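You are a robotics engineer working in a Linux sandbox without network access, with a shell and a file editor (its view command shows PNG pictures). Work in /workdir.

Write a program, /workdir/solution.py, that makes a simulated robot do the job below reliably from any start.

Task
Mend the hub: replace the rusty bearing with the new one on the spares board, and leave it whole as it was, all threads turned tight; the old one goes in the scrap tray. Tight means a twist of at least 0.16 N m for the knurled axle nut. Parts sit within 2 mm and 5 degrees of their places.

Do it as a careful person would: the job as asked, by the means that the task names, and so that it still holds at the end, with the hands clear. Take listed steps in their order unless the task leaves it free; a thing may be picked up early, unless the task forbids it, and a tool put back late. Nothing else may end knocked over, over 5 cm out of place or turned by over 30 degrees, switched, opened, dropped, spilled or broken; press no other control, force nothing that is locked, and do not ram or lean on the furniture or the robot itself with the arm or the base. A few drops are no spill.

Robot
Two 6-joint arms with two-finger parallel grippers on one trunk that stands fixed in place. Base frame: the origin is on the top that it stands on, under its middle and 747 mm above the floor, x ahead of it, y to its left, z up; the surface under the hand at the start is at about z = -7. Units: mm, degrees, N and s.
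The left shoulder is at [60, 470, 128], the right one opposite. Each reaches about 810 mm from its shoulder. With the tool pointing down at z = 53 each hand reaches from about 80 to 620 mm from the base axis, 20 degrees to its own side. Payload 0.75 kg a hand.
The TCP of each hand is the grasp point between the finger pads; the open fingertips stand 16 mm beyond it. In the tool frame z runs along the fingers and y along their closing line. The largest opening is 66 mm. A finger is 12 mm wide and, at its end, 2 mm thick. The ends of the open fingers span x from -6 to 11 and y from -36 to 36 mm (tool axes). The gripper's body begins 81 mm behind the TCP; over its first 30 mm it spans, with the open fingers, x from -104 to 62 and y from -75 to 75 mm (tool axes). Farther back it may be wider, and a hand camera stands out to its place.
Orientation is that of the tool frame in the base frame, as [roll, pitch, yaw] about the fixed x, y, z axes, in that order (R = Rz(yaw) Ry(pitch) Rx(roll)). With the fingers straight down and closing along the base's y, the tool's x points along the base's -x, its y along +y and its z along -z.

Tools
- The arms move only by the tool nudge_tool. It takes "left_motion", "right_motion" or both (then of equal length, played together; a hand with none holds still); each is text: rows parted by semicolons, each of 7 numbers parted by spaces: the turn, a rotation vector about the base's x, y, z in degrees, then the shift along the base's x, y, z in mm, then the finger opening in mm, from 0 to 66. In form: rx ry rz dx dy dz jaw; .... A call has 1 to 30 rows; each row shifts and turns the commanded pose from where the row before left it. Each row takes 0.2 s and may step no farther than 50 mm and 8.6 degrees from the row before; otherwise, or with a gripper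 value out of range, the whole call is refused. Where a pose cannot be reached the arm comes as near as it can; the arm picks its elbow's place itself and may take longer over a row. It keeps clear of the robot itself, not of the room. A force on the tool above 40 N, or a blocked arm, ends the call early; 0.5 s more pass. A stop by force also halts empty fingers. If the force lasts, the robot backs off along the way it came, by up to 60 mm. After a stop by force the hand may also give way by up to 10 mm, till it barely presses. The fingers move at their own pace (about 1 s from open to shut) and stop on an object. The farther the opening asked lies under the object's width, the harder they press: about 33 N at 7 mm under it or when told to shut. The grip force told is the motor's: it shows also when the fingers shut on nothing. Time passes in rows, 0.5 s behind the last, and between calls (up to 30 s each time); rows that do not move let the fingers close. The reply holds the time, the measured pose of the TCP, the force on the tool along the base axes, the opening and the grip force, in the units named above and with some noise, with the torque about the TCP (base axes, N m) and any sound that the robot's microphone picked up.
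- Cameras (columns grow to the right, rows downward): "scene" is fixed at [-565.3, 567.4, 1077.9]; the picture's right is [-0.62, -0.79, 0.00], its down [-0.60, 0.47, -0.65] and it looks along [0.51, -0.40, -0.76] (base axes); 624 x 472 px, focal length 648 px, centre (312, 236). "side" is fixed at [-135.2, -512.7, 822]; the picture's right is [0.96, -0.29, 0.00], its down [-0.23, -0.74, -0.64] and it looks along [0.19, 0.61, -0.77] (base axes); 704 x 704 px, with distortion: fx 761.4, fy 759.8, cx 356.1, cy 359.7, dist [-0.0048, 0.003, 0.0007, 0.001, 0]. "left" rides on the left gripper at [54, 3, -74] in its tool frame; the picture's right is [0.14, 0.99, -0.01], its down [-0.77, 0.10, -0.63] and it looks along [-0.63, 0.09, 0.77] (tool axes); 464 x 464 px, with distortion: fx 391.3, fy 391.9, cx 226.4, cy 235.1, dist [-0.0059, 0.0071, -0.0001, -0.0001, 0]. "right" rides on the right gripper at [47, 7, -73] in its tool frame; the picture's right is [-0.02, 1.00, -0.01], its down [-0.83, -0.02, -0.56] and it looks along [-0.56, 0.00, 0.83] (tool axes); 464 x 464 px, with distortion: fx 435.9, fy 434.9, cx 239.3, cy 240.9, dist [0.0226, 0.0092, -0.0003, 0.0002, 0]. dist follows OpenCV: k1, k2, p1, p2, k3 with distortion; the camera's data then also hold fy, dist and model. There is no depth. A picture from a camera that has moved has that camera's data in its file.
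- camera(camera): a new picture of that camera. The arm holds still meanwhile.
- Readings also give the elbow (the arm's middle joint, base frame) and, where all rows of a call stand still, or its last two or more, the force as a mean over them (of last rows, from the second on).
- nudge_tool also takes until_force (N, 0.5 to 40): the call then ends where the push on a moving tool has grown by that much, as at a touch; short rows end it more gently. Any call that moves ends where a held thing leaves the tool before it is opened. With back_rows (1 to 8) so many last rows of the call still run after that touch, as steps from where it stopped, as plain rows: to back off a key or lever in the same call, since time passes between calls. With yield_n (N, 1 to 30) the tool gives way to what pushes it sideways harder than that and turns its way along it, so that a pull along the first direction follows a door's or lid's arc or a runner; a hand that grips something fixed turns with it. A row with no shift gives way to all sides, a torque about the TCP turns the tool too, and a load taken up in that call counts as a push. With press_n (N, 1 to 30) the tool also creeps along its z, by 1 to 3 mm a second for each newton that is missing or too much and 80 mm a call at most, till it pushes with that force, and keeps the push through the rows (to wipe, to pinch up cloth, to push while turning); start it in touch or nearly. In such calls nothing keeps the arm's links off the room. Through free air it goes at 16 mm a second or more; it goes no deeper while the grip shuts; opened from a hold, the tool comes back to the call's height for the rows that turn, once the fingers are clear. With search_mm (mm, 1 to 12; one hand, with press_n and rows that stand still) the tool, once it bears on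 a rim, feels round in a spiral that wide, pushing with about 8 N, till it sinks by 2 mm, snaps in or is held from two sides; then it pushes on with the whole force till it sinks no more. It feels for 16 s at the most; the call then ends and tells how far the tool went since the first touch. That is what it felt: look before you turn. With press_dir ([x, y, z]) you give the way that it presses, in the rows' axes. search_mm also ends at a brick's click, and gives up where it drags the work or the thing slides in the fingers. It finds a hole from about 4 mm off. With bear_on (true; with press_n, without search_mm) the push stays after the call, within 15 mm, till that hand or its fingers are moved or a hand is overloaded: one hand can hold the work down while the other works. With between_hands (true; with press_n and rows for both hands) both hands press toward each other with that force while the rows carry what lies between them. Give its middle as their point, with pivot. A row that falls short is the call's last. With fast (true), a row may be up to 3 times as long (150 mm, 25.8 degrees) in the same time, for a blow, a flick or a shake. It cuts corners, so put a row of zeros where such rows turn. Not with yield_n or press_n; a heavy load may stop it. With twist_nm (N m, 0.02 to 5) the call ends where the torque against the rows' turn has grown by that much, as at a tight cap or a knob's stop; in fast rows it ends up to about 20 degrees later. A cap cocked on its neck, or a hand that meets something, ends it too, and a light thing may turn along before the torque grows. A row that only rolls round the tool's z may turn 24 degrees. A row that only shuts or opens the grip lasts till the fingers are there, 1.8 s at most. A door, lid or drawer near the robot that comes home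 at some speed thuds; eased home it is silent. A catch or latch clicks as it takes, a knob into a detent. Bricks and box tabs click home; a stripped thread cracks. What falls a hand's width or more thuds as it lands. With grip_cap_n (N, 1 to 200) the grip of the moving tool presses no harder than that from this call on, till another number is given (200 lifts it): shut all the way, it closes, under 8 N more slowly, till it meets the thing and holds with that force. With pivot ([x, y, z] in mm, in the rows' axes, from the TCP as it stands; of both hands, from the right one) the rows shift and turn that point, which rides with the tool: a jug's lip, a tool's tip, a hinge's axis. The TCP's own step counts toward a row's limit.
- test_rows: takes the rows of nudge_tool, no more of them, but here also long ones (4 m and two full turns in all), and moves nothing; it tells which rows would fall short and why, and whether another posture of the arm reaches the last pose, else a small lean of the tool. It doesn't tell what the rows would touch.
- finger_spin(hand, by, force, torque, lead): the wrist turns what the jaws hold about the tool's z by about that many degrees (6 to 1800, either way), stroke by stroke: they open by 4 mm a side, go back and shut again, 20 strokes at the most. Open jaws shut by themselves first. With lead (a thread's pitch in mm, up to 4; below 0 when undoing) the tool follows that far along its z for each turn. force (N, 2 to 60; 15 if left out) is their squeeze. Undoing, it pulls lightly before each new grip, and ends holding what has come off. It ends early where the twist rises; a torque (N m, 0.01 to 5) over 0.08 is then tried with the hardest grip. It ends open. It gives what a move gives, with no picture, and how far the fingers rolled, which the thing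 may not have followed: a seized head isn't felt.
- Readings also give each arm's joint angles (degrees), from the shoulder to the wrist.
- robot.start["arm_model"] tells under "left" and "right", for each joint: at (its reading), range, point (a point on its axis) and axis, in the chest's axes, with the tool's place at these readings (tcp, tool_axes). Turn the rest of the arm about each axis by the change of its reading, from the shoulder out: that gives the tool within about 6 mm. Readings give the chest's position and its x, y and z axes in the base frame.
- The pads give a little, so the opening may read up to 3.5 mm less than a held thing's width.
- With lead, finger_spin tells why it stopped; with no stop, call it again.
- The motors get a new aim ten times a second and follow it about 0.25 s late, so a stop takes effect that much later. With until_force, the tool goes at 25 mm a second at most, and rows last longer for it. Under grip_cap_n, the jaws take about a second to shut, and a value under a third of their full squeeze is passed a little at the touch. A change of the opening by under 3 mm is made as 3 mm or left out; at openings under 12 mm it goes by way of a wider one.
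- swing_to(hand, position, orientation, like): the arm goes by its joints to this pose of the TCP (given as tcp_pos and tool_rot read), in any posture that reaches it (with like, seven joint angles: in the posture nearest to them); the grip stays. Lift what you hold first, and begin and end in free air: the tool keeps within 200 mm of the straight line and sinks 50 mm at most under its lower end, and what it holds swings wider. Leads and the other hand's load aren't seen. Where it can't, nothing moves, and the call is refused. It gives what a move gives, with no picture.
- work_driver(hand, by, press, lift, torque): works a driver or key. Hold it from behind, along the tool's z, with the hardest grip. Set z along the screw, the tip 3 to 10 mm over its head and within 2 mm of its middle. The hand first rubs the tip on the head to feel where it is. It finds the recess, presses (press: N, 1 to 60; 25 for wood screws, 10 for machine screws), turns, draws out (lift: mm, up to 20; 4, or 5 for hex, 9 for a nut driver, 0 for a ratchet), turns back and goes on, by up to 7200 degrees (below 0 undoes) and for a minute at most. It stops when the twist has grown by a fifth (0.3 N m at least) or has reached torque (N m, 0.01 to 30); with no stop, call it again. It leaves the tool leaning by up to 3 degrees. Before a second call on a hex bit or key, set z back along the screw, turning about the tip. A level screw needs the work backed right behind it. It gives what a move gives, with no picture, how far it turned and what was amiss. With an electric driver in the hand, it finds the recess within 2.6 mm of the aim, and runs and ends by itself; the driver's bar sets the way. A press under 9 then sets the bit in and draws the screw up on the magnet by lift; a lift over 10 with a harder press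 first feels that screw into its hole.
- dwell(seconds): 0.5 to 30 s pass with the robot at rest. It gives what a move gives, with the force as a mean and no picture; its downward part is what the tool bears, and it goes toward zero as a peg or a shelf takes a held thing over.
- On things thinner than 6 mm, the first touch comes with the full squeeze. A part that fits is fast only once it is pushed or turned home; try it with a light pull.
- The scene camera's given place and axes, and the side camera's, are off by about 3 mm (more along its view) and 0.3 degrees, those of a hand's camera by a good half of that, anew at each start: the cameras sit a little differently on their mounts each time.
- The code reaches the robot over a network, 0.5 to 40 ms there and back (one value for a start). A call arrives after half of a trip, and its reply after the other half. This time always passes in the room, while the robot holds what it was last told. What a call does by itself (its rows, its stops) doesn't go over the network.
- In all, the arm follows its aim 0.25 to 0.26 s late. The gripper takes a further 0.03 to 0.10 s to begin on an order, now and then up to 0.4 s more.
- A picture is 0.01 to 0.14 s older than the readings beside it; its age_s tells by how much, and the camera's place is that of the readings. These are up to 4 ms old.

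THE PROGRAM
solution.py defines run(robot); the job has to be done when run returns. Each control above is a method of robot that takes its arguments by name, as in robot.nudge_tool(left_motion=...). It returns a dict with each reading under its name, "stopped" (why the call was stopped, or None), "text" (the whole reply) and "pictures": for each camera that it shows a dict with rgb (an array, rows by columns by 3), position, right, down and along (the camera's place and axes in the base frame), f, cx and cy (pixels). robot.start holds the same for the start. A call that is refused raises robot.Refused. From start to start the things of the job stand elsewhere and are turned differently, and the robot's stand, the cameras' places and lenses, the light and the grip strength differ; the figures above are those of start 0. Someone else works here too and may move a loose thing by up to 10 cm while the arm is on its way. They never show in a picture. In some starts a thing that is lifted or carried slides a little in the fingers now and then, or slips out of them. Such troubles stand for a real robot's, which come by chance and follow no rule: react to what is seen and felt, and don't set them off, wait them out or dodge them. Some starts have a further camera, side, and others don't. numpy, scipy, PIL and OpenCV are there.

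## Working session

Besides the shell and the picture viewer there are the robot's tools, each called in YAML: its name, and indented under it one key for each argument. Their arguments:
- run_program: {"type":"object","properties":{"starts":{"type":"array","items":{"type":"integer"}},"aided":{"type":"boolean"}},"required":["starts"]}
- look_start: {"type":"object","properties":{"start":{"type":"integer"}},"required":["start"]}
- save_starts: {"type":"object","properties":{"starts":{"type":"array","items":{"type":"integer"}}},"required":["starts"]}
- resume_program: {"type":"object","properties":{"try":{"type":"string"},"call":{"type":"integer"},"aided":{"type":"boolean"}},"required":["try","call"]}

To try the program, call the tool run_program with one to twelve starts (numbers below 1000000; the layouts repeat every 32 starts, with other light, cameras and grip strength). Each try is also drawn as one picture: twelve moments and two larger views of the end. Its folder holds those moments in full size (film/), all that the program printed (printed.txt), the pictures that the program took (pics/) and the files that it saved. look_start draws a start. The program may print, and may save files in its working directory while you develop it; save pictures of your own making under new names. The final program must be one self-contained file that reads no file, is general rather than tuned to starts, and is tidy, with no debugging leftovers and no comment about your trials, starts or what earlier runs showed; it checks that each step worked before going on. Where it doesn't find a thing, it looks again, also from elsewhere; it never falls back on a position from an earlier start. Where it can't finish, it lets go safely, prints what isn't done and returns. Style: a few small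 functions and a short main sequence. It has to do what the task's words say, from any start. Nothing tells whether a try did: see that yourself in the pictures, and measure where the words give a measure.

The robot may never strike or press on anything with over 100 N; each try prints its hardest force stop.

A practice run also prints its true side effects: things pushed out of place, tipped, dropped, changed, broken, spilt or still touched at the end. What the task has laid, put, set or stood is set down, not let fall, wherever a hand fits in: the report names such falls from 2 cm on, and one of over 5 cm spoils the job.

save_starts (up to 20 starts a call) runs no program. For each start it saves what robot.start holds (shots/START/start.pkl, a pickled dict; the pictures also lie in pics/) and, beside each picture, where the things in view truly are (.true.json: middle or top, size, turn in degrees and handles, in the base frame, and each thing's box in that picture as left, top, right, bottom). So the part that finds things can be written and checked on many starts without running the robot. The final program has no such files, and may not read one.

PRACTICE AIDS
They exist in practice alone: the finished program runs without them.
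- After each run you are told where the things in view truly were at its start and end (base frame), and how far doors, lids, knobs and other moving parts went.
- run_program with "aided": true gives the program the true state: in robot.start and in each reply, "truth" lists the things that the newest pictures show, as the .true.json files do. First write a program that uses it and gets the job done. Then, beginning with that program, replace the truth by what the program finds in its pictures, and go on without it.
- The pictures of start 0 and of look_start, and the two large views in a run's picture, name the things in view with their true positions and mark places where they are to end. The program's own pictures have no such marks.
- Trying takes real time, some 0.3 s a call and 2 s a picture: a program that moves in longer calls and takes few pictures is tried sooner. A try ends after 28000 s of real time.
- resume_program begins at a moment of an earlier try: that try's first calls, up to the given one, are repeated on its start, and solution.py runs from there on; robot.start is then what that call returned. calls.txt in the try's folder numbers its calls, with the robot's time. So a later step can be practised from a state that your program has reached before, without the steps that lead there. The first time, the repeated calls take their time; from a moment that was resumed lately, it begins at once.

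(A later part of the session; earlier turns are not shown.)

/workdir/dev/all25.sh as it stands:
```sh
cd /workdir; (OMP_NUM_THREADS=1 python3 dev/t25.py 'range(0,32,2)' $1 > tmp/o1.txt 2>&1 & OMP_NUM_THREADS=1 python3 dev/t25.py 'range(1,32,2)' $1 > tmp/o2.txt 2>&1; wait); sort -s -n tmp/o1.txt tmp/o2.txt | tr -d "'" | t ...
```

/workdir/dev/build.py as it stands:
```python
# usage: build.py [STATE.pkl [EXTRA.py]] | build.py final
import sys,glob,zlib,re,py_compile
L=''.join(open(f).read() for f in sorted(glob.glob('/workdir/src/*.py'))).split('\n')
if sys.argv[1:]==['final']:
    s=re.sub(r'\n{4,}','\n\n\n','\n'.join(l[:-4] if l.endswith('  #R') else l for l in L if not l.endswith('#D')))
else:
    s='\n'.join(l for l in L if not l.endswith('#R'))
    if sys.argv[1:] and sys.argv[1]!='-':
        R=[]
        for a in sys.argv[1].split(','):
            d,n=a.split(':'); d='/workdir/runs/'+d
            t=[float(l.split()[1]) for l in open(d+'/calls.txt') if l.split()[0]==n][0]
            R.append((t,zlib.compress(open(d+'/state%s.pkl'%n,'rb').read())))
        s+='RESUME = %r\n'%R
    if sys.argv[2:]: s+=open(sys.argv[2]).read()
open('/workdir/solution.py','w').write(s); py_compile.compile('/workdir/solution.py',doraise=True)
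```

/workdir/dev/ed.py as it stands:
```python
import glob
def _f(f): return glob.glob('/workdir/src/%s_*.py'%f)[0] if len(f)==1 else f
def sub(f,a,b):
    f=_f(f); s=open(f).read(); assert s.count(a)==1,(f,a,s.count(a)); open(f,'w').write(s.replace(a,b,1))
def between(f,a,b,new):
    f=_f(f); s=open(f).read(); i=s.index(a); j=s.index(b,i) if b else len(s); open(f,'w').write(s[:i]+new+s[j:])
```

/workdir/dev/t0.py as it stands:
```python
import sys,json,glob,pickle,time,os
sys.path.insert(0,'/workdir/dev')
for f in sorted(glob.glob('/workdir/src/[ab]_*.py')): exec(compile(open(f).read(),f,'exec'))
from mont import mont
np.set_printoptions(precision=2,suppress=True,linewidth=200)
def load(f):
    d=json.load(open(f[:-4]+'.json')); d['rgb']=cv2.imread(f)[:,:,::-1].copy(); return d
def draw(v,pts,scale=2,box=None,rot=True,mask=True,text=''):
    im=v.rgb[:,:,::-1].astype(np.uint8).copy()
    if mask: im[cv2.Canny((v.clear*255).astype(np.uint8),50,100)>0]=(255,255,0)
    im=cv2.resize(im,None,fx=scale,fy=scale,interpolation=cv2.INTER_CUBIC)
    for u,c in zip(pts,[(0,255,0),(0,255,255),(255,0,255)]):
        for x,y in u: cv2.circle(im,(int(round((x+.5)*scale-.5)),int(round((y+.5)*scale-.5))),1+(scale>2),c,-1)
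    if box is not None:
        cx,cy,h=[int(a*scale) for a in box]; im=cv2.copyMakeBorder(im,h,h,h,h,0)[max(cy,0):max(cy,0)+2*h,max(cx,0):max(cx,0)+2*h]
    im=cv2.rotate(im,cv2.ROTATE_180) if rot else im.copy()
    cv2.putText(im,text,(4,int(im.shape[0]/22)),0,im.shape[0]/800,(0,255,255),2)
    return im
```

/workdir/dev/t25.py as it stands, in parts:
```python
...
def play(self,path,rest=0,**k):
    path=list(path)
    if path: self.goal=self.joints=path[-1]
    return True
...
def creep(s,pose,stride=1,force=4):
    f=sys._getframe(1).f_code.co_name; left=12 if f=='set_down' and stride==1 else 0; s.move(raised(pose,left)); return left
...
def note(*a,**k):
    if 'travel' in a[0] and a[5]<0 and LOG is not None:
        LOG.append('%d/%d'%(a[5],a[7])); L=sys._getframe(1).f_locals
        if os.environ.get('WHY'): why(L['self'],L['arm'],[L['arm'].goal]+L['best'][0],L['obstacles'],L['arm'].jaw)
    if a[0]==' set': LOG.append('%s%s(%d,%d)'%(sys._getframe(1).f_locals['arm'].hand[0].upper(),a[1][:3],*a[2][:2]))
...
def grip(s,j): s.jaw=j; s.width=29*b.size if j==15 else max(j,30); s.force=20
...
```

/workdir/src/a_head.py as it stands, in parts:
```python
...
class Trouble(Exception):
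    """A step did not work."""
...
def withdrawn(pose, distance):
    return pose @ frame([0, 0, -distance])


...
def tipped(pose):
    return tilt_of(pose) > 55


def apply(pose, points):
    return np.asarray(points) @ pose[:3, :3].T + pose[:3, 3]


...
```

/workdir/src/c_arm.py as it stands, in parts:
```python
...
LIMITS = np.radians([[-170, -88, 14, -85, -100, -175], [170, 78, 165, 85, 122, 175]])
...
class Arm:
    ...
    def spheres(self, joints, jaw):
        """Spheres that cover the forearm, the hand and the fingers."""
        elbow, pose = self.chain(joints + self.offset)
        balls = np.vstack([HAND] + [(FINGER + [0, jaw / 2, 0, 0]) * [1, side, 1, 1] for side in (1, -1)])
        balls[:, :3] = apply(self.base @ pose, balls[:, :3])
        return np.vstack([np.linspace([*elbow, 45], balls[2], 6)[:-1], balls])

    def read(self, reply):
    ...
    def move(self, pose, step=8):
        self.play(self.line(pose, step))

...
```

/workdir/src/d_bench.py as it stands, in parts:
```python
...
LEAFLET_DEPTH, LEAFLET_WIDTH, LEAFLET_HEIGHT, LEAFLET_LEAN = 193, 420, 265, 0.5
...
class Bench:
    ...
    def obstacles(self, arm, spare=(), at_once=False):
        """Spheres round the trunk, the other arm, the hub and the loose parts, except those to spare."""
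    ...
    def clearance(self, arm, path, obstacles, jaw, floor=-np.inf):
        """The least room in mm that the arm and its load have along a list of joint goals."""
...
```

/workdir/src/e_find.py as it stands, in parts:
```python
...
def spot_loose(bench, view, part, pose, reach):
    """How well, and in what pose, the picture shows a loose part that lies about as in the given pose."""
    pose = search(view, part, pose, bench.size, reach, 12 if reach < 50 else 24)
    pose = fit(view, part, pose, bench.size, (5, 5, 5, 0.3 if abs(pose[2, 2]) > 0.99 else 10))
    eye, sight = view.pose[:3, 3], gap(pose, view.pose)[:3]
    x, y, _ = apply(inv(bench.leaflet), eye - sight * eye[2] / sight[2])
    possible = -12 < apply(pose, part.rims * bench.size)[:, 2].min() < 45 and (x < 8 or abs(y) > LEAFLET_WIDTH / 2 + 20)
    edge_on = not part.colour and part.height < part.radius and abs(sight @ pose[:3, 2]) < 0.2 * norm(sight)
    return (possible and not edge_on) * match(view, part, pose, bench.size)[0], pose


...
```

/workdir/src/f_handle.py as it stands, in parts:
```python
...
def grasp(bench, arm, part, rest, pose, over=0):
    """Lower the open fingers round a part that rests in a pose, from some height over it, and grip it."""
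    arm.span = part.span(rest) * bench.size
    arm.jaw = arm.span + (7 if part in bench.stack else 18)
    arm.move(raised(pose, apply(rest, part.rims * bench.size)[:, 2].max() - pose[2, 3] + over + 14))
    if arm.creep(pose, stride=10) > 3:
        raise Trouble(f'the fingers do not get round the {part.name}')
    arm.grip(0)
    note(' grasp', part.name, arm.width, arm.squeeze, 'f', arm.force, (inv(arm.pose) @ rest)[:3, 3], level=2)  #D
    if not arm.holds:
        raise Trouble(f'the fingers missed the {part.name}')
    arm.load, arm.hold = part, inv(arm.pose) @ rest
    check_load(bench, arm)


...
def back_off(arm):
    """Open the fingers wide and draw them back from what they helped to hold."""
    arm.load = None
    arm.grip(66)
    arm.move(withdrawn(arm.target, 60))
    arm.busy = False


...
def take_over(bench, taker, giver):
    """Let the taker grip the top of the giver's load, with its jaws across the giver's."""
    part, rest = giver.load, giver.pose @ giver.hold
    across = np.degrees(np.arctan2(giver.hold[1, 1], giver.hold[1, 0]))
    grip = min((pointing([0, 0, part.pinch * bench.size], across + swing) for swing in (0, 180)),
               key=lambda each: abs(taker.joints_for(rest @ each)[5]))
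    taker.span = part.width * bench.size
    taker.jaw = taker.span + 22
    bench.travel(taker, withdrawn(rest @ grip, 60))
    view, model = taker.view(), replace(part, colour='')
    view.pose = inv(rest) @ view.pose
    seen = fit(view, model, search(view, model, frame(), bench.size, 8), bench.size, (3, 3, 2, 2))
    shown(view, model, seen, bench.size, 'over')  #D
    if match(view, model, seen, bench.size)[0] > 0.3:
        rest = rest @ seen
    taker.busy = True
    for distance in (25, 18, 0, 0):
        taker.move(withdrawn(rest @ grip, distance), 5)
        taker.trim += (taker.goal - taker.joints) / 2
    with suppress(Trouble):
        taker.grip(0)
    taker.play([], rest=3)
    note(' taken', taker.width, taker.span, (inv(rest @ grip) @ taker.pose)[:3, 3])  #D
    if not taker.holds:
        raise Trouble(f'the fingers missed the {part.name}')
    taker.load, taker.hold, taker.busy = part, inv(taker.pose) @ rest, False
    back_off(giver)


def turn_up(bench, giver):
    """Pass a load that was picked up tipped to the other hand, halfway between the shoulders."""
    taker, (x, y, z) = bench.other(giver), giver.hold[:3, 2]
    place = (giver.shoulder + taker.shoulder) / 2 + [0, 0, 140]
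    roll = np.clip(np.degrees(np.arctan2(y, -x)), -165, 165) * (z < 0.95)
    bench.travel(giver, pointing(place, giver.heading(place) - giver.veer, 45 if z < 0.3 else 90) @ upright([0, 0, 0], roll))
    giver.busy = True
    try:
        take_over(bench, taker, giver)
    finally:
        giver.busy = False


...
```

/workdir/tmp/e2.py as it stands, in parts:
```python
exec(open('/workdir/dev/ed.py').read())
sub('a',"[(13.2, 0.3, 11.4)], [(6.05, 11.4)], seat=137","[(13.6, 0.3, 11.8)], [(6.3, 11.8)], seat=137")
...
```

View /workdir/tmp/m.png

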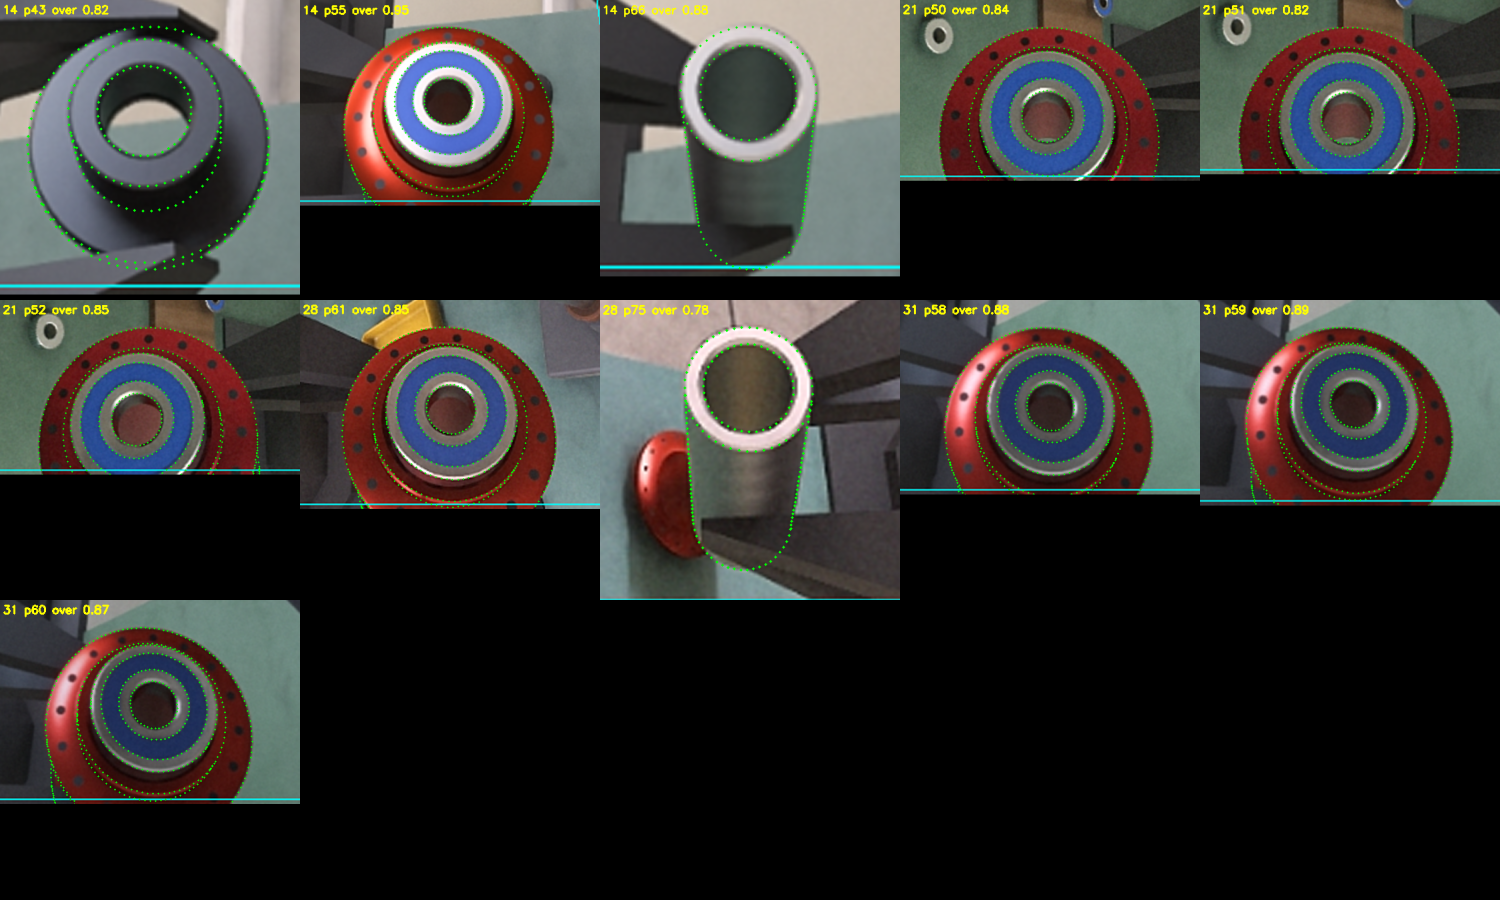

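```bash
cd /workdir; grep -h ' gauge' runs/04*/dbg.txt | awk '{print $3}' | sort -n | tr '\n' ' ' | sed 's/\([0-9]\.[0-9]\)[0-9]*/\1/g'; echo; grep -B6 -A1 'left arm finds no clear way' runs/049_start21/all.txt | cut -c1-220 | head -30; echo; awk -F/ '$1>=390 && $1<=520' runs/049_start2/all.txt | grep -v -E 'hub (hub|axle)' | cut -c1-230 | head -70
```

```text
-1.6 -1.6 -0.9 -0.6 -0.4 -0.3 -0.2 -0.2 -0.0 gauge_fingers gauge_fingers gauge_fingers gauge_fingers gauge_fingers gauge_fingers gauge_fingers gauge_fingers gauge_fingers gauge_fingers gauge_fingers gauge_fingers gauge_fingers gauge_fingers gauge_fingers gauge_fingers gauge_fingers gauge_fingers gauge_fingers gauge_fingers gauge_fingers gauge_fingers gauge_fingers gauge_fingers gauge_fingers gauge_fingers gauge_fingers gauge_fingers gauge_fingers gauge_fingers gauge_fingers gauge_fingers gauge_fingers gauge_fingers gauge_fingers 0.0 0.1 0.5 0.9 1.0 1.1 1.2 1.2 1.2 1.2 1.3 1.3 1.4 1.5 1.6 1.7 1.8 2.2 2.2 2.5 2.5 2.6 3.1 3.2 3.6 5.6 
350/456   see loose dust cap [255.89 -95.03  11.31] [-0. -0.] 0.67 scores [0.54 0.35 0.67] p41
358/465    creep 1 11.9/4 8.2/5 5.3/4 3.2/5 1.3/4 0.8/5 0.0/5 aim 0.7 [-0.44 -0.03] trim [ 0.1  0.1 -0.1  0.1 -0.2 -0.1]
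360/467  grasp dust cap 29.9 32.8 f 0.1 [-0.07 -0.84 -4.43]
361/467   see hand dust cap [256.85 -94.09  12.69] [ 0.2 -0.4] 0.77 scores [0.77 0.69 0.61 0.58] slid [ 0.48  1.51 -1.14  0.07 -0.42  0.02] free [ 0.51  1.52 -1.2   0.18 -0.48  0.05] p42
362/469    travel right [ 60.    0.1 268. ] [ 91.   2. 122.  -2. -34.   3.] room 26 ends 17 35
368/480    travel left [ 58.74  58.46 296.02] [ -91.  -16.  120.   12.    1. -101.] room -19 ends -19 28
368/480 TROUBLE the left arm finds no clear way | remove:1588 park:1220 fetch:1211 turn_up:1187 take_over:1158 travel:724
372/483 STEP remove dust cap [('axle st', 200, -38, 66, 0), ('dust ca', 56, -1, 274, 74)]
372/483    travel right [ 60.    0.1 268. ] [ 91.   2. 122.  -2. -34.   3.] room 66 ends 66 3
374/485    travel left [ 60.28  60.33 288.6 ] [-90. -16. 122.  78.  -2.  14.] room -19 ends -19 40
374/485 TROUBLE the left arm finds no clear way | remove:1588 park:1220 fetch:1211 turn_up:1187 take_over:1158 travel:724
378/489 STEP remove dust cap [('axle st', 200, -38, 66, 0), ('dust ca', 57, 1, 266, 75)]
378/489    travel right [ 60.    0.1 268. ] [ 91.   2. 122.  -2. -34.   3.] room 66 ends 66 3
380/491    travel left [ 60.13  60.3  287.76] [-90. -15. 122.  36.  -2.  55.] room -19 ends -19 33
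380/491 TROUBLE the left arm finds no clear way | remove:1588 park:1220 fetch:1211 turn_up:1187 take_over:1158 travel:724
380/491 GAVE UP dust cap

390/487 TROUBLE dropped on purpose | remove:1588 park:1221 put_aside:1146 set_down:1691
397/493 STEP remove hub shell [('axle st', 181, -166, 67, 0), ('hub she', 354, -244, 23, 90)]
397/493    travel right [ 320.6  -327.24  114.67] [ 31.   3. 108.  -3.  69. -13.] room 17 ends 17 15
400/498   see loose hub shell [ 329.68 -245.41   25.94] [57.2  2.4] 0.44 scores [0.   0.   0.44] p45
400/498    travel right [ 350.63 -282.03  123.48] [ 35.  11.  97.  -3.  72. -57.] room 27 ends 27 10
403/521   see loose hub shell [ 329.84 -245.7    25.84] [57.2  2.7] 0.56 scores [0.17 0.17 0.56] p46
403/521    travel right [ 325.57 -267.88   85.46] [ 25.   7. 115.  26.  54.   6.] room 28 ends 28 19
406/544   see loose hub shell [ 330.13 -247.04   26.2 ] [57.2  2.4] 0.49 scores [0.48 0.18 0.49] p47
406/544    travel right [ 325.77 -270.08   85.39] [ 24.   6. 116.  27.  53.   5.] room 29 ends 29 3
409/550   see loose hub shell [ 357.6  -247.1    -1.48] [ 0.1 -0. ] 0.17 scores [-0.02  0.17  0.17] p48
409/550 TROUBLE the hub shell is no longer where it was | remove:1588 park:1220 fetch:1209 pick_up:1096
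416/561 STEP remove hub shell [('axle st', 181, -166, 67, 0), ('hub she', 354, -244, 23, 90)]
416/561    travel right [ 322.68 -254.08  114.67] [ 41.  11. 100.  -3.  70.  20.] room 25 ends 31 8
419/564   see loose hub shell [ 330.22 -246.18   25.71] [57.3  2.2] 0.53 scores [0.15 0.15 0.53] p49
419/564    travel right [ 325.81 -269.26   85.16] [ 24.   7. 115.  27.  53.   5.] room 25 ends 31 9
422/588   see loose hub shell [ 361.38 -249.21   -5.98] [ 0.1 -0.2] 0.18 scores [-0.02  0.18  0.18] p50
422/588 TROUBLE the hub shell is no longer where it was | remove:1588 park:1220 fetch:1209 pick_up:1096
429/600 STEP remove hub shell [('axle st', 181, -166, 67, 0), ('hub she', 354, -244, 23, 90)]
429/600    travel right [ 337.94 -273.68  114.67] [ 37.  11. 100.  -3.  70. -29.] room 28 ends 33 14
432/604   see loose hub shell [ 331.24 -244.41   22.32] [57.3  1.4] 0.55 scores [0.17 0.17 0.55] p51
432/604 TROUBLE the right arm has no room or reach | remove:1588 park:1220 fetch:1209 pick_up:1091 posture:706
432/604 GAVE UP hub shell
436/626 STEP remove spacer tube [('axle st', 181, -166, 67, 0)]
436/626    travel right [ 174.99 -185.92  182.09] [70.  2. 97. -4. 82.  4.] room 33 ends 33 12
439/630    travel right [ 186.8  -165.86  180.58] [69.  6. 92. -4. 82.  3.] room 40 ends 40 3
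454/647    creep 1 43.4/5 33.6/5 23.5/6 16.0/6 10.1/6 6.1/6 4.7/5 4.1/6 1.7/5 0.4/6 -1.7/4 aim -0.6 [-0.88 -0.34] trim [ 0.1 -0.1  0.1 -0.1 -0.3 -0.2]
456/649  grasp spacer tube 14.7 32.9 f -0.4 [-0.61 -0.35 43.02]
457/649   see hand spacer tube [ 186.66 -166.67   54.57] [0.3 0.7] 0.78 scores [0.78 0.69 0.41 0.43] slid [ 0.51  0.2  -0.66 -0.18  0.68 -0.  ] free [ 0.31  0.21 -1.89 -0.11 -0.03  0.  ] p54
476/671    creep -1 84.1/8 77.9/9 72.0/7 65.9/9 60.5/7 55.9/9 48.1/8 42.8/8 36.6/8 30.7/8 24.4/6 19.3/7 12.9/8 7.7/7 4.1/7 3.1/6 1.3/7 0.7/7 -0.1/4 aim 0.0 [0.2  0.02] trim [-0.   0.  -0.  -0.1 -0.   0.2]
477/673    travel right [ 328. -304.   64.] [ 62.  14. 121. -57.  63. 130.] room 13 ends 11 27
481/682 TROUBLE dropped on purpose | remove:1588 park:1221 put_aside:1146 set_down:1691
488/688 STEP remove spacer tube [('axle st', 181, -166, 67, 0), ('spacer ', 315, -300, 6, 90)]
488/688    travel right [ 302.33 -325.12  104.87] [ 33.   1. 113.  -3.  67. -13.] room 32 ends 41 20
491/694   see loose spacer tube [ 296.8  -288.31   11.43] [ 50.2 -27.6] 0.8 scores [0.  0.  0.8] p55
491/694    travel right [ 288.73 -309.04   77.93] [ 17.  -0. 125.  29.  56.  26.] room 44 ends 53 15
494/705   see loose spacer tube [ 297.4  -288.92   10.96] [ 50.  -28.1] 0.71 scores [0.67 0.31 0.71] p56
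501/714    creep 1 15.9/5 12.0/5 7.2/5 5.7/5 3.9/6 3.6/12 aim 1.6 [-0.03 -0.59] trim [-0.1  0.1 -0.2 -0.1  0.1  0.1]
501/714 TROUBLE the fingers do not get round the spacer tube | remove:1588 park:1220 fetch:1209 pick_up:1100 grasp:1048
508/721 STEP remove spacer tube [('axle st', 181, -166, 67, 0), ('spacer ', 315, -300, 6, 90)]
508/721    travel right [ 289.15 -308.09  104.87] [ 37.   1. 113.  -3.  67.  21.] room 12 ends 12 11
511/725   see loose spacer tube [ 342.68 -313.67    9.81] [-49.9  28.2] 0.67 scores [0.   0.   0.67] p57
511/725 TROUBLE the right arm has no room or reach | remove:1588 park:1220 fetch:1209 pick_up:1091 posture:706
515/734 STEP remove spacer tube [('axle st', 181, -166, 67, 0), ('spacer ', 315, -300, 6, 90)]
515/734    travel right [ 299.45 -327.09  104.87] [ 33.   1. 113.  -3.  67. -30.] room 58 ends 58 10
518/737   see loose spacer tube [ 342.71 -313.82    9.41] [-49.7  28.6] 0.81 scores [0.05 0.05 0.81] p58
518/737 TROUBLE the right arm has no room or reach | remove:1588 park:1220 fetch:1209 pick_up:1091 posture:706
518/737 GAVE UP spacer tube
```

```bash
cd /workdir; cat dev/t9.py | head -30; cat > dev/t30.py <<'E'
import os,sys,pickle,io
os.chdir('/workdir/tmp')
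src=''.join(open(f).read() for f in sorted(__import__('glob').glob('/workdir/src/*.py')))
exec('\n'.join(l for l in src.split('\n') if not l.endswith('#R')))
def load(p):
    class U(pickle.Unpickler):
        def persistent_load(self,k): return None if k=='robot' else globals()[k]
    return U(open('/workdir/runs/'+p,'rb')).load()[0]
def why(b,arm,joints,obstacles,jaw):
    balls=arm.spheres(joints,jaw)
    apart=norm(balls[:,None,:3]-obstacles[:,:3],axis=2)-balls[:,3:]-obstacles[:,3]
    i,j=np.unravel_index(apart.argmin(),apart.shape)
    x,y,z=apply(inv(b.leaflet),balls[:,:3]).T
    off=np.max([0.9*(LEAFLET_LEAN*z-x)-8,x-LEAFLET_DEPTH,abs(y)-LEAFLET_WIDTH/2-20,z-LEAFLET_HEIGHT-5],axis=0)-balls[:,3]
    print('total',round(b.clearance(arm,[joints],obstacles,jaw)),'apart',round(apart.min()),i,balls[i],obstacles[j],'leaflet',round(off.min()),off.argmin(),'lim',np.degrees(np.minimum(joints-LIMITS[0],LIMITS[1]-joints)).min().round())
E
cat > tmp/q.py <<'E'
exec(open('/workdir/dev/t30.py').read())
b=load('049_start21/state378.pkl'); L=b.arms[0]; R=b.arms[1]
R.busy=True
ob=b.obstacles(L,at_once=True)
why(b,L,L.goal,ob,40); why(b,L,np.radians([-90,-15,122,36,-2,55]),ob,40); print(L.shoulder)
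E
python3 tmp/q.py
```

```text
exec(open('/workdir/dev/t0.py').read())
def looks(d):
    fs=[f for f in sorted(glob.glob(d+'/pics/*.png'),key=lambda f:int(os.path.basename(f).split('_')[0])) if '/000_' not in f]
    if not os.path.exists(d+'/shown.pkl'): return
    first=min(int(os.path.basename(f)[5:-4]) for f in glob.glob(d+'/state*.pkl')) if glob.glob(d+'/state*.pkl') else 0
    if first>2 and 'camera' in open(d+'/calls.txt').readlines()[first-1]: fs=fs[1:]
    for s in pickle.load(open(d+'/shown.pkl','rb')):
        s['file']=fs[s['n']]; yield s
def view_of(s):
    v=View(load(s['file']),s['cam']); v.clear=np.unpackbits(s['clear'])[:v.clear.size].reshape(v.clear.shape).astype(np.float32); return v
if __name__=='__main__':
  for d in sorted(glob.glob('runs/025*')):
    for hand in ('left','right'):
        H=[];B=[]
        for s in looks(d):
            if hand not in s['file']: continue
            v=view_of(s); p=circle(26,57,40); eye=apply(inv(s['pose']),v.pose[:3,3]); p=p[p[:,:2]@eye[:2]>0]
            u=v.project(apply(s['pose'],p*s['size']))[None]; ok=v.sample(v.clear,u)[0]>.9
            H.append(np.array([v.sample(h,u)[0][ok] for h in v.hues]).T); B.append([np.median(h[v.clear>0]) for h in v.hues])
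        H=np.vstack(H); print(d[9:],hand,np.percentile(H,[10,50,90],axis=0).T.ravel(),np.percentile(H[:,1]/H[:,0],[10,50]),np.median(B,0))Traceback (most recent call last):
  File "/workdir/tmp/q.py", line 2, in <module>
    b=load('049_start21/state378.pkl'); L=b.arms[0]; R=b.arms[1]
  File "<string>", line 8, in load
FileNotFoundError: [Errno 2] No such file or directory: '/workdir/runs/049_start21/state378.pkl'
```

```bash
cd /workdir; ls runs/049_start21/*.pkl; f=$(ls runs/049_start21/state38*.pkl | head -1); sed -i "s#049_start21/state378.pkl#${f#runs/}#" tmp/q.py; python3 tmp/q.py
```

```text
runs/049_start21/shown.pkl
runs/049_start21/state2.pkl
runs/049_start21/state297.pkl
runs/049_start21/state32.pkl
runs/049_start21/state384.pkl
runs/049_start21/state390.pkl
runs/049_start21/state522.pkl
runs/049_start21/state60.pkl
runs/049_start21/state88.pkl
total 47 apart 179 0 [ 48.01 472.77 433.65  45.  ] [ 60.  470.1 128.   82. ] leaflet 257 12 lim 16.0
total -16 apart 66 16 [ 62.43  56.37 308.33   4.  ] [ 77.35  -4.05 269.21   4.  ] leaflet 380 10 lim 43.0
[ 60.  470.1 128. ]
```

```bash
cd /workdir; cat > tmp/p.py <<'E'
exec(open('/workdir/dev/ed.py').read())
sub('f',"""    place = (giver.shoulder + taker.shoulder) / 2 + [0, 0, 140]""","""    place = 0.54 * giver.shoulder + 0.46 * taker.shoulder + [0, 0, 140]""")
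sub('f','halfway between the shoulders','between the shoulders')
sub('f',"""    for distance in (25, 18, 0, 0):
        taker.move(withdrawn(rest @ grip, distance), 5)
        taker.trim += (taker.goal - taker.joints) / 2
    with suppress(Trouble):
        taker.grip(0)
    taker.play([], rest=3)
    note(' taken', taker.width, taker.span, (inv(rest @ grip) @ taker.pose)[:3, 3])  #D
    if not taker.holds:
        raise Trouble(f'the fingers missed the {part.name}')
    taker.load, taker.hold, taker.busy = part, inv(taker.pose) @ rest, False
    back_off(giver)
""","""    for short in (1.5, 4, 6.5):
        for distance in (25, 18, short, short):
            taker.move(withdrawn(rest @ grip, distance), 5)
            taker.trim += (taker.goal - taker.joints) / 2
        with suppress(Trouble):
            taker.grip(0)
        taker.play([], rest=3)
        note(' taken', taker.width, taker.span, (inv(rest @ grip) @ taker.pose)[:3, 3])  #D
        if taker.holds:
            taker.load, taker.hold, taker.busy = part, inv(taker.pose) @ rest, False
            return back_off(giver)
        taker.grip(taker.span + 22)
    raise Trouble(f'the fingers missed the {part.name}')
""")
sub('f',"if arm.creep(pose, stride=10) > 3:","if arm.creep(pose, stride=10) > 3 + 2.5 * tipped(rest):")
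sub('e',"""    possible = -12 < apply(pose, part.rims * bench.size)[:, 2].min() < 45 and (x < 8 or abs(y) > LEAFLET_WIDTH / 2 + 20)
""","""    printed = reach > 50 and x > 8 and abs(y) < LEAFLET_WIDTH / 2 + 20
    grounded = -12 < apply(pose, part.rims * bench.size)[:, 2].min() < 45
""")
sub('e',"return (possible and not edge_on) *","return (grounded and not printed and not edge_on) *")
E
python3 tmp/p.py; python3 dev/build.py; bash dev/all25.sh | grep -E 'FAIL|Error'
```

```text
(no output)
```

run_program:
  starts: [32,33,35,36,38,40,42,43,44,46]
  aided: true

```text
start 32: the program ran to its end; ended at 1250 s after 987 calls; force stops 0; side effects: none; picture: runs/050_start32/film.png
truly, at the start (base frame, mm): axle stand middle [124.0, -10.0, 66.0], turned -114.0 degrees; bearing middle [26.0, -232.0, 6.0], turned -92.0 degrees; hub shell middle [124.0, -10.0, 78.0], turned -114.0 degrees; bearing middle [124.0, -10.0, 110.0], turned -114.0 degrees; dust cap middle [124.0, -10.0, 122.0], turned -114.0 degrees; knurled axle nut middle [124.0, -10.0, 138.0], turned 176.0 degrees; scrap tray top [31.0, 247.0, -4.0], turned 138.0 degrees; hub leaflet middle [358.0, -44.0, 125.0], turned -74.0 degrees; orange t-shirt middle [358.0, 458.0, 25.0], its own corners (two of the hem, then the upper outer ends) [[348.0, 544.0, -6.0], [362.0, 466.0, -6.0], [257.0, 415.0, -6.0], [435.0, 511.0, -6.0]], the middle of its top edge [325.0, 370.0, -5.0], 21% lying open; scrap tray middle [31.0, 247.0, 3.0], turned -42.0 degrees; spares board middle [49.0, -253.0, -3.0], turned -74.0 degrees
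truly, at the end (base frame, mm): axle stand middle [124.0, -10.0, 66.0], turned -113.0 degrees; bearing middle [124.0, -10.0, 45.0], turned -104.0 degrees; hub shell middle [124.0, -10.0, 78.0], turned -106.0 degrees; bearing middle [124.0, -10.0, 110.0], turned -106.0 degrees; dust cap middle [124.0, -10.0, 122.0], turned -106.0 degrees; knurled axle nut middle [124.0, -10.0, 135.0], turned -95.0 degrees; rusty bearing middle [29.0, 267.0, 1.0], turned -32.0 degrees; scrap tray top [31.0, 247.0, -4.0], turned 138.0 degrees; orange t-shirt middle [358.0, 458.0, 25.0], its own corners (two of the hem, then the upper outer ends) [[348.0, 544.0, -6.0], [362.0, 466.0, -6.0], [257.0, 415.0, -6.0], [435.0, 511.0, -6.0]], the middle of its top edge [325.0, 370.0, -5.0], 21% lying open; hub leaflet middle [358.0, -44.0, 125.0], turned -74.0 degrees; spares board middle [49.0, -253.0, -3.0], turned -74.0 degrees
The hub is mended, and the rusty bearing is in the scrap tray.

start 33: the program ran to its end; ended at 973 s after 762 calls; force stops 0; side effects: none; picture: runs/050_start33/film.png
truly, at the start (base frame, mm): axle stand middle [188.0, 82.0, 68.0], turned -145.0 degrees; hub shell middle [188.0, 82.0, 79.0], turned -145.0 degrees; bearing middle [67.0, -260.0, 9.0], turned 52.0 degrees; dust cap middle [188.0, 82.0, 122.0], turned -145.0 degrees; knurled axle nut middle [188.0, 82.0, 136.0], turned 67.0 degrees; rusty bearing middle [188.0, 82.0, 111.0], turned -145.0 degrees; scrap tray top [180.0, 251.0, 0.0], turned 84.0 degrees; hub leaflet middle [397.0, -95.0, 129.0], turned -89.0 degrees; orange t-shirt middle [525.0, 384.0, 29.0], its own corners (two of the hem, then the upper outer ends) [[532.0, 470.0, -2.0], [531.0, 391.0, -2.0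], [417.0, 363.0, -3.0], [611.0, 421.0, -3.0]], the middle of its top edge [475.0, 304.0, -2.0], 21% lying open; scrap tray middle [180.0, 251.0, 7.0], turned -96.0 degrees; spares board middle [37.0, -245.0, 1.0], turned -66.0 degrees
truly, at the end (base frame, mm): axle stand middle [188.0, 83.0, 68.0], turned -147.0 degrees; hub shell middle [188.0, 83.0, 79.0], turned -133.0 degrees; bearing middle [188.0, 83.0, 111.0], turned 76.0 degrees; dust cap middle [188.0, 83.0, 122.0], turned 31.0 degrees; knurled axle nut middle [188.0, 83.0, 135.0], turned -66.0 degrees; rusty bearing middle [175.0, 266.0, 5.0], turned -140.0 degrees; scrap tray top [180.0, 250.0, 0.0], turned 84.0 degrees; orange t-shirt middle [525.0, 384.0, 29.0], its own corners (two of the hem, then the upper outer ends) [[532.0, 470.0, -2.0], [531.0, 391.0, -2.0], [417.0, 363.0, -3.0], [611.0, 421.0, -3.0]], the middle of its top edge [475.0, 304.0, -2.0], 21% lying open; scrap tray middle [180.0, 250.0, 7.0], turned -96.0 degrees; hub leaflet middle [397.0, -95.0, 129.0], turned -89.0 degrees
The hub is mended, and the rusty bearing is in the scrap tray.

start 35: the program ran to its end; ended at 1265 s after 1004 calls; force stops 0; side effects: none; picture: runs/050_start35/film.png
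truly, at the start (base frame, mm): axle stand middle [148.0, -17.0, 72.0], turned -107.0 degrees; bearing middle [126.0, -285.0, -1.0], turned -73.0 degrees; hub shell middle [148.0, -17.0, 84.0], turned -107.0 degrees; bearing middle [148.0, -17.0, 119.0], turned -107.0 degrees; dust cap middle [148.0, -17.0, 131.0], turned -107.0 degrees; knurled axle nut middle [148.0, -17.0, 147.0], turned -99.0 degrees; scrap tray top [90.0, 241.0, -2.0], turned 91.0 degrees; hub leaflet middle [381.0, -22.0, 126.0], turned -91.0 degrees; orange t-shirt middle [441.0, 346.0, 26.0], its own corners (two of the hem, then the upper outer ends) [[447.0, 432.0, -5.0], [447.0, 353.0, -5.0], [334.0, 322.0, -5.0], [526.0, 384.0, -5.0]], the middle of its top edge [393.0, 265.0, -4.0], 21% lying open; scrap tray middle [90.0, 241.0, 4.0], turned -89.0 degrees
truly, at the end (base frame, mm): axle stand middle [148.0, -17.0, 72.0], turned -108.0 degrees; hub shell middle [148.0, -17.0, 84.0], turned -108.0 degrees; bearing middle [148.0, -17.0, 119.0], turned -108.0 degrees; dust cap middle [148.0, -17.0, 131.0], turned -105.0 degrees; knurled axle nut middle [148.0, -17.0, 145.0], turned 122.0 degrees; rusty bearing middle [81.0, 239.0, 3.0], turned -107.0 degrees; scrap tray top [90.0, 241.0, -2.0], turned 91.0 degrees; orange t-shirt middle [441.0, 346.0, 26.0], its own corners (two of the hem, then the upper outer ends) [[447.0, 432.0, -5.0], [447.0, 353.0, -5.0], [334.0, 322.0, -5.0], [526.0, 384.0, -5.0]], the middle of its top edge [393.0, 265.0, -4.0], 21% lying open; scrap tray middle [90.0, 241.0, 4.0], turned -89.0 degrees
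The hub is mended, and the rusty bearing is in the scrap tray.

start 36: the program ran to its end; ended at 1260 s after 1032 calls; force stops 0; side effects: none; picture: runs/050_start36/film.png
truly, at the start (base frame, mm): axle stand middle [128.0, -162.0, 73.0], turned -11.0 degrees; bearing middle [147.0, -337.0, 7.0], turned 35.0 degrees; hub shell middle [128.0, -162.0, 86.0], turned -11.0 degrees; bearing middle [128.0, -162.0, 122.0], turned -11.0 degrees; dust cap middle [128.0, -162.0, 134.0], turned -11.0 degrees; knurled axle nut middle [128.0, -162.0, 152.0], turned 68.0 degrees; scrap tray top [114.0, 152.0, -3.0], turned 50.0 degrees; orange t-shirt middle [398.0, 435.0, 26.0], its own corners (two of the hem, then the upper outer ends) [[379.0, 519.0, -5.0], [401.0, 443.0, -5.0], [301.0, 382.0, -6.0], [469.0, 495.0, -6.0]], the middle of its top edge [374.0, 344.0, -5.0], 21% lying open; spares board middle [157.0, -305.0, -2.0], turned -72.0 degrees
truly, at the end (base frame, mm): axle stand middle [128.0, -162.0, 73.0], turned -11.0 degrees; bearing middle [128.0, -162.0, 51.0], turned 102.0 degrees; hub shell middle [128.0, -162.0, 86.0], turned -11.0 degrees; bearing middle [128.0, -162.0, 122.0], turned -11.0 degrees; dust cap middle [128.0, -162.0, 134.0], turned -12.0 degrees; knurled axle nut middle [128.0, -162.0, 148.0], turned 102.0 degrees; rusty bearing middle [108.0, 154.0, 3.0], turned -48.0 degrees; scrap tray top [113.0, 152.0, -3.0], turned 50.0 degrees; orange t-shirt middle [398.0, 435.0, 26.0], its own corners (two of the hem, then the upper outer ends) [[379.0, 519.0, -5.0], [401.0, 443.0, -5.0], [301.0, 382.0, -6.0], [469.0, 495.0, -6.0]], the middle of its top edge [374.0, 344.0, -5.0], 21% lying open; spares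 board middle [157.0, -305.0, -2.0], turned -72.0 degrees
The hub is mended, and the rusty bearing is in the scrap tray.

start 38: the program ran to its end; ended at 1008 s after 823 calls; force stops 0; side effects: none; picture: runs/050_start38/film.png
truly, at the start (base frame, mm): axle stand middle [178.0, -79.0, 79.0], turned -111.0 degrees; hub shell middle [178.0, -79.0, 92.0], turned -111.0 degrees; bearing middle [199.0, -321.0, 13.0], turned 72.0 degrees; dust cap middle [178.0, -79.0, 140.0], turned -111.0 degrees; knurled axle nut middle [178.0, -79.0, 157.0], turned 128.0 degrees; rusty bearing middle [178.0, -79.0, 127.0], turned -111.0 degrees; scrap tray top [118.0, 199.0, 3.0], turned 58.0 degrees; orange t-shirt middle [438.0, 413.0, 32.0], its own corners (two of the hem, then the upper outer ends) [[417.0, 497.0, 1.0], [441.0, 421.0, 1.0], [342.0, 359.0, 1.0], [508.0, 475.0, 1.0]], the middle of its top edge [415.0, 322.0, 2.0], 21% lying open; spares board middle [185.0, -297.0, 3.0], turned -113.0 degrees
truly, at the end (base frame, mm): axle stand middle [178.0, -78.0, 79.0], turned -111.0 degrees; hub shell middle [178.0, -78.0, 92.0], turned -101.0 degrees; bearing middle [178.0, -79.0, 128.0], turned 125.0 degrees; dust cap middle [178.0, -78.0, 140.0], turned -104.0 degrees; knurled axle nut middle [178.0, -78.0, 154.0], turned -107.0 degrees; rusty bearing middle [115.0, 218.0, 9.0], turned -100.0 degrees; scrap tray top [118.0, 199.0, 3.0], turned 58.0 degrees; orange t-shirt middle [438.0, 413.0, 32.0], its own corners (two of the hem, then the upper outer ends) [[417.0, 497.0, 1.0], [441.0, 421.0, 1.0], [342.0, 359.0, 1.0], [508.0, 475.0, 1.0]], the middle of its top edge [415.0, 322.0, 2.0], 21% lying open; spares board middle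 [185.0, -298.0, 3.0], turned -113.0 degrees; scrap tray middle [118.0, 199.0, 10.0], turned -122.0 degrees
The hub is mended, and the rusty bearing is in the scrap tray.

start 40: the program ran to its end; ended at 1242 s after 1015 calls; force stops 0; side effects: none; picture: runs/050_start40/film.png
truly, at the start (base frame, mm): axle stand middle [159.0, 177.0, 76.0], turned 146.0 degrees; bearing middle [9.0, 315.0, 12.0], turned 94.0 degrees; hub shell middle [159.0, 177.0, 89.0], turned 146.0 degrees; bearing middle [159.0, 177.0, 124.0], turned 146.0 degrees; dust cap middle [159.0, 177.0, 136.0], turned 146.0 degrees; knurled axle nut middle [159.0, 177.0, 152.0], turned -22.0 degrees; scrap tray top [73.0, -161.0, 2.0], turned -107.0 degrees
truly, at the end (base frame, mm): axle stand middle [159.0, 177.0, 76.0], turned 146.0 degrees; hub shell middle [159.0, 177.0, 89.0], turned 148.0 degrees; bearing middle [159.0, 177.0, 124.0], turned 148.0 degrees; dust cap middle [159.0, 177.0, 136.0], turned 143.0 degrees; knurled axle nut middle [159.0, 177.0, 149.0], turned -3.0 degrees; rusty bearing middle [64.0, -148.0, 8.0], turned 171.0 degrees; scrap tray top [76.0, -161.0, 2.0], turned -107.0 degrees
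The hub is mended, and the rusty bearing is in the scrap tray.

start 42: the program ran to its end; ended at 209 s after 153 calls; force stops 0; side effects: none; picture: runs/050_start42/film.png
truly, at the start (base frame, mm): axle stand middle [208.0, -99.0, 71.0], turned -67.0 degrees; hub shell middle [208.0, -99.0, 83.0], turned -67.0 degrees; bearing middle [174.0, -292.0, 6.0], turned 74.0 degrees; dust cap middle [208.0, -99.0, 130.0], turned -67.0 degrees; knurled axle nut middle [208.0, -99.0, 147.0], turned -162.0 degrees; rusty bearing middle [208.0, -99.0, 118.0], turned -67.0 degrees; scrap tray top [59.0, 264.0, -3.0], turned 67.0 degrees; orange t-shirt middle [283.0, 512.0, 25.0], its own corners (two of the hem, then the upper outer ends) [[252.0, 593.0, -6.0], [285.0, 521.0, -6.0], [196.0, 446.0, -6.0], [344.0, 583.0, -6.0]], the middle of its top edge [274.0, 419.0, -5.0], 21% lying open; spares board middle [149.0, -263.0, -3.0], turned -82.0 degrees
truly, at the end (base frame, mm): axle stand middle [208.0, -99.0, 71.0], turned -67.0 degrees; hub shell middle [208.0, -99.0, 83.0], turned -67.0 degrees; bearing middle [174.0, -292.0, 6.0], turned 74.0 degrees; dust cap middle [208.0, -99.0, 130.0], turned -67.0 degrees; knurled axle nut middle [208.0, -99.0, 147.0], turned -162.0 degrees; rusty bearing middle [208.0, -99.0, 118.0], turned -67.0 degrees; scrap tray top [59.0, 264.0, -3.0], turned 67.0 degrees; orange t-shirt middle [283.0, 512.0, 25.0], its own corners (two of the hem, then the upper outer ends) [[252.0, 593.0, -6.0], [285.0, 521.0, -6.0], [196.0, 446.0, -6.0], [344.0, 583.0, -6.0]], the middle of its top edge [274.0, 419.0, -5.0], 21% lying open; spares board middle [149.0, -263.0, -3.0], turned -82.0 degrees; hub leaflet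 middle [389.0, 93.0, 125.0], turned -74.0 degrees; scrap tray middle [59.0, 264.0, 3.0], turned -113.0 degrees
Stopped because the nut is not seen on the axle. Not done: remove axle nut, remove dust cap, inspect_bearings, mount dust cap, mount axle nut.

start 43: the program ran to its end; ended at 1174 s after 967 calls; force stops 0; side effects: none; picture: runs/050_start43/film.png
truly, at the start (base frame, mm): axle stand middle [178.0, -152.0, 64.0], turned -94.0 degrees; bearing middle [204.0, -359.0, 0.0], turned -133.0 degrees; hub shell middle [178.0, -152.0, 75.0], turned -94.0 degrees; bearing middle [178.0, -152.0, 106.0], turned -94.0 degrees; dust cap middle [178.0, -152.0, 116.0], turned -94.0 degrees; knurled axle nut middle [178.0, -152.0, 128.0], turned -94.0 degrees; scrap tray top [190.0, 161.0, -1.0], turned 53.0 degrees; orange t-shirt middle [433.0, 417.0, 28.0], its own corners (two of the hem, then the upper outer ends) [[416.0, 501.0, -3.0], [437.0, 425.0, -3.0], [336.0, 365.0, -3.0], [505.0, 476.0, -3.0]], the middle of its top edge [408.0, 326.0, -2.0], 21% lying open; spares board middle [146.0, -327.0, 0.0], turned -34.0 degrees; hub leaflet middle [448.0, -78.0, 128.0], turned -77.0 degrees
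truly, at the end (base frame, mm): axle stand middle [178.0, -153.0, 64.0], turned -95.0 degrees; bearing middle [179.0, -153.0, 45.0], turned 122.0 degrees; hub shell middle [179.0, -153.0, 75.0], turned -94.0 degrees; bearing middle [179.0, -153.0, 106.0], turned -94.0 degrees; dust cap middle [179.0, -153.0, 116.0], turned -100.0 degrees; knurled axle nut middle [178.0, -153.0, 128.0], turned -48.0 degrees; rusty bearing middle [179.0, 164.0, 4.0], turned -39.0 degrees; scrap tray top [194.0, 160.0, -1.0], turned 52.0 degrees; orange t-shirt middle [433.0, 417.0, 28.0], its own corners (two of the hem, then the upper outer ends) [[416.0, 501.0, -3.0], [437.0, 425.0, -3.0], [336.0, 365.0, -3.0], [505.0, 476.0, -3.0]], the middle of its top edge [408.0, 326.0, -2.0], 21% lying open; spares board middle [146.0, -327.0, 0.0], turned -34.0 degrees; scrap tray middle [194.0, 160.0, 6.0], turned -128.0 degrees; hub leaflet middle [448.0, -78.0, 128.0], turned -77.0 degrees
The hub is mended, and the rusty bearing is in the scrap tray.

start 44: the program ran to its end; ended at 951 s after 735 calls; force stops 0; side effects: none; picture: runs/050_start44/film.png
truly, at the start (base frame, mm): axle stand middle [205.0, -134.0, 67.0], turned 95.0 degrees; hub shell middle [205.0, -134.0, 78.0], turned 95.0 degrees; bearing middle [103.0, 250.0, 9.0], turned -104.0 degrees; dust cap middle [205.0, -134.0, 120.0], turned 95.0 degrees; knurled axle nut middle [205.0, -134.0, 133.0], turned 95.0 degrees; rusty bearing middle [205.0, -134.0, 109.0], turned 95.0 degrees; scrap tray top [14.0, -218.0, 0.0], turned -108.0 degrees; spares board middle [123.0, 258.0, 0.0], turned 73.0 degrees
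truly, at the end (base frame, mm): axle stand middle [205.0, -134.0, 67.0], turned 95.0 degrees; hub shell middle [205.0, -134.0, 78.0], turned 82.0 degrees; bearing middle [205.0, -134.0, 109.0], turned 169.0 degrees; dust cap middle [205.0, -134.0, 120.0], turned 98.0 degrees; knurled axle nut middle [205.0, -134.0, 133.0], turned 151.0 degrees; rusty bearing middle [16.0, -230.0, 5.0], turned 124.0 degrees; scrap tray top [14.0, -218.0, 0.0], turned -108.0 degrees; spares board middle [123.0, 257.0, 0.0], turned 74.0 degrees
The hub is mended, and the rusty bearing is in the scrap tray.

start 46: the program ran to its end; ended at 2470 s after 1161 calls; force stops 0; side effects: none; picture: runs/050_start46/film.png
truly, at the start (base frame, mm): axle stand middle [121.0, -66.0, 70.0], turned -119.0 degrees; bearing middle [202.0, -278.0, 12.0], turned 144.0 degrees; hub shell middle [121.0, -66.0, 81.0], turned -119.0 degrees; bearing middle [121.0, -66.0, 113.0], turned -119.0 degrees; dust cap middle [121.0, -66.0, 124.0], turned -119.0 degrees; knurled axle nut middle [121.0, -66.0, 139.0], turned 65.0 degrees; rusty bearing middle [121.0, -66.0, 49.0], turned -119.0 degrees; scrap tray top [266.0, 227.0, 2.0], turned 71.0 degrees; hub leaflet middle [461.0, -107.0, 131.0], turned -96.0 degrees; spares board middle [214.0, -267.0, 3.0], turned -73.0 degrees; scrap tray middle [266.0, 227.0, 9.0], turned -109.0 degrees
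truly, at the end (base frame, mm): axle stand middle [121.0, -66.0, 70.0], turned -119.0 degrees; bearing middle [121.0, -66.0, 49.0], turned 171.0 degrees; spacer tube middle [294.0, -148.0, 25.0], turned -146.0 degrees; hub shell middle [110.0, -209.0, 29.0], turned -120.0 degrees; bearing middle [110.0, -209.0, 61.0], turned -120.0 degrees; dust cap middle [218.0, -165.0, 5.0], turned -134.0 degrees; knurled axle nut middle [253.0, -85.0, 4.0], turned -42.0 degrees; rusty bearing middle [272.0, 219.0, 7.0], turned -38.0 degrees; scrap tray top [266.0, 227.0, 2.0], turned 71.0 degrees; orange t-shirt middle [522.0, 438.0, 31.0], its own corners (two of the hem, then the upper outer ends) [[515.0, 524.0, 0.0], [527.0, 446.0, 0.0], [419.0, 399.0, -1.0], [601.0, 488.0, -1.0]], the middle of its top edge [486.0, 351.0, 0.0], 21% lying open; spares board middle [214.0, -267.0, 3.0], turned -73.0 degrees; scrap tray middle [266.0, 227.0, 9.0], turned -109.0 degrees; hub leaflet middle [461.0, -107.0, 131.0], turned -96.0 degrees
Stopped because the spacer tube is not to be seen. Not done: mount spacer tube, mount hub shell, mount dust cap, mount axle nut.
```

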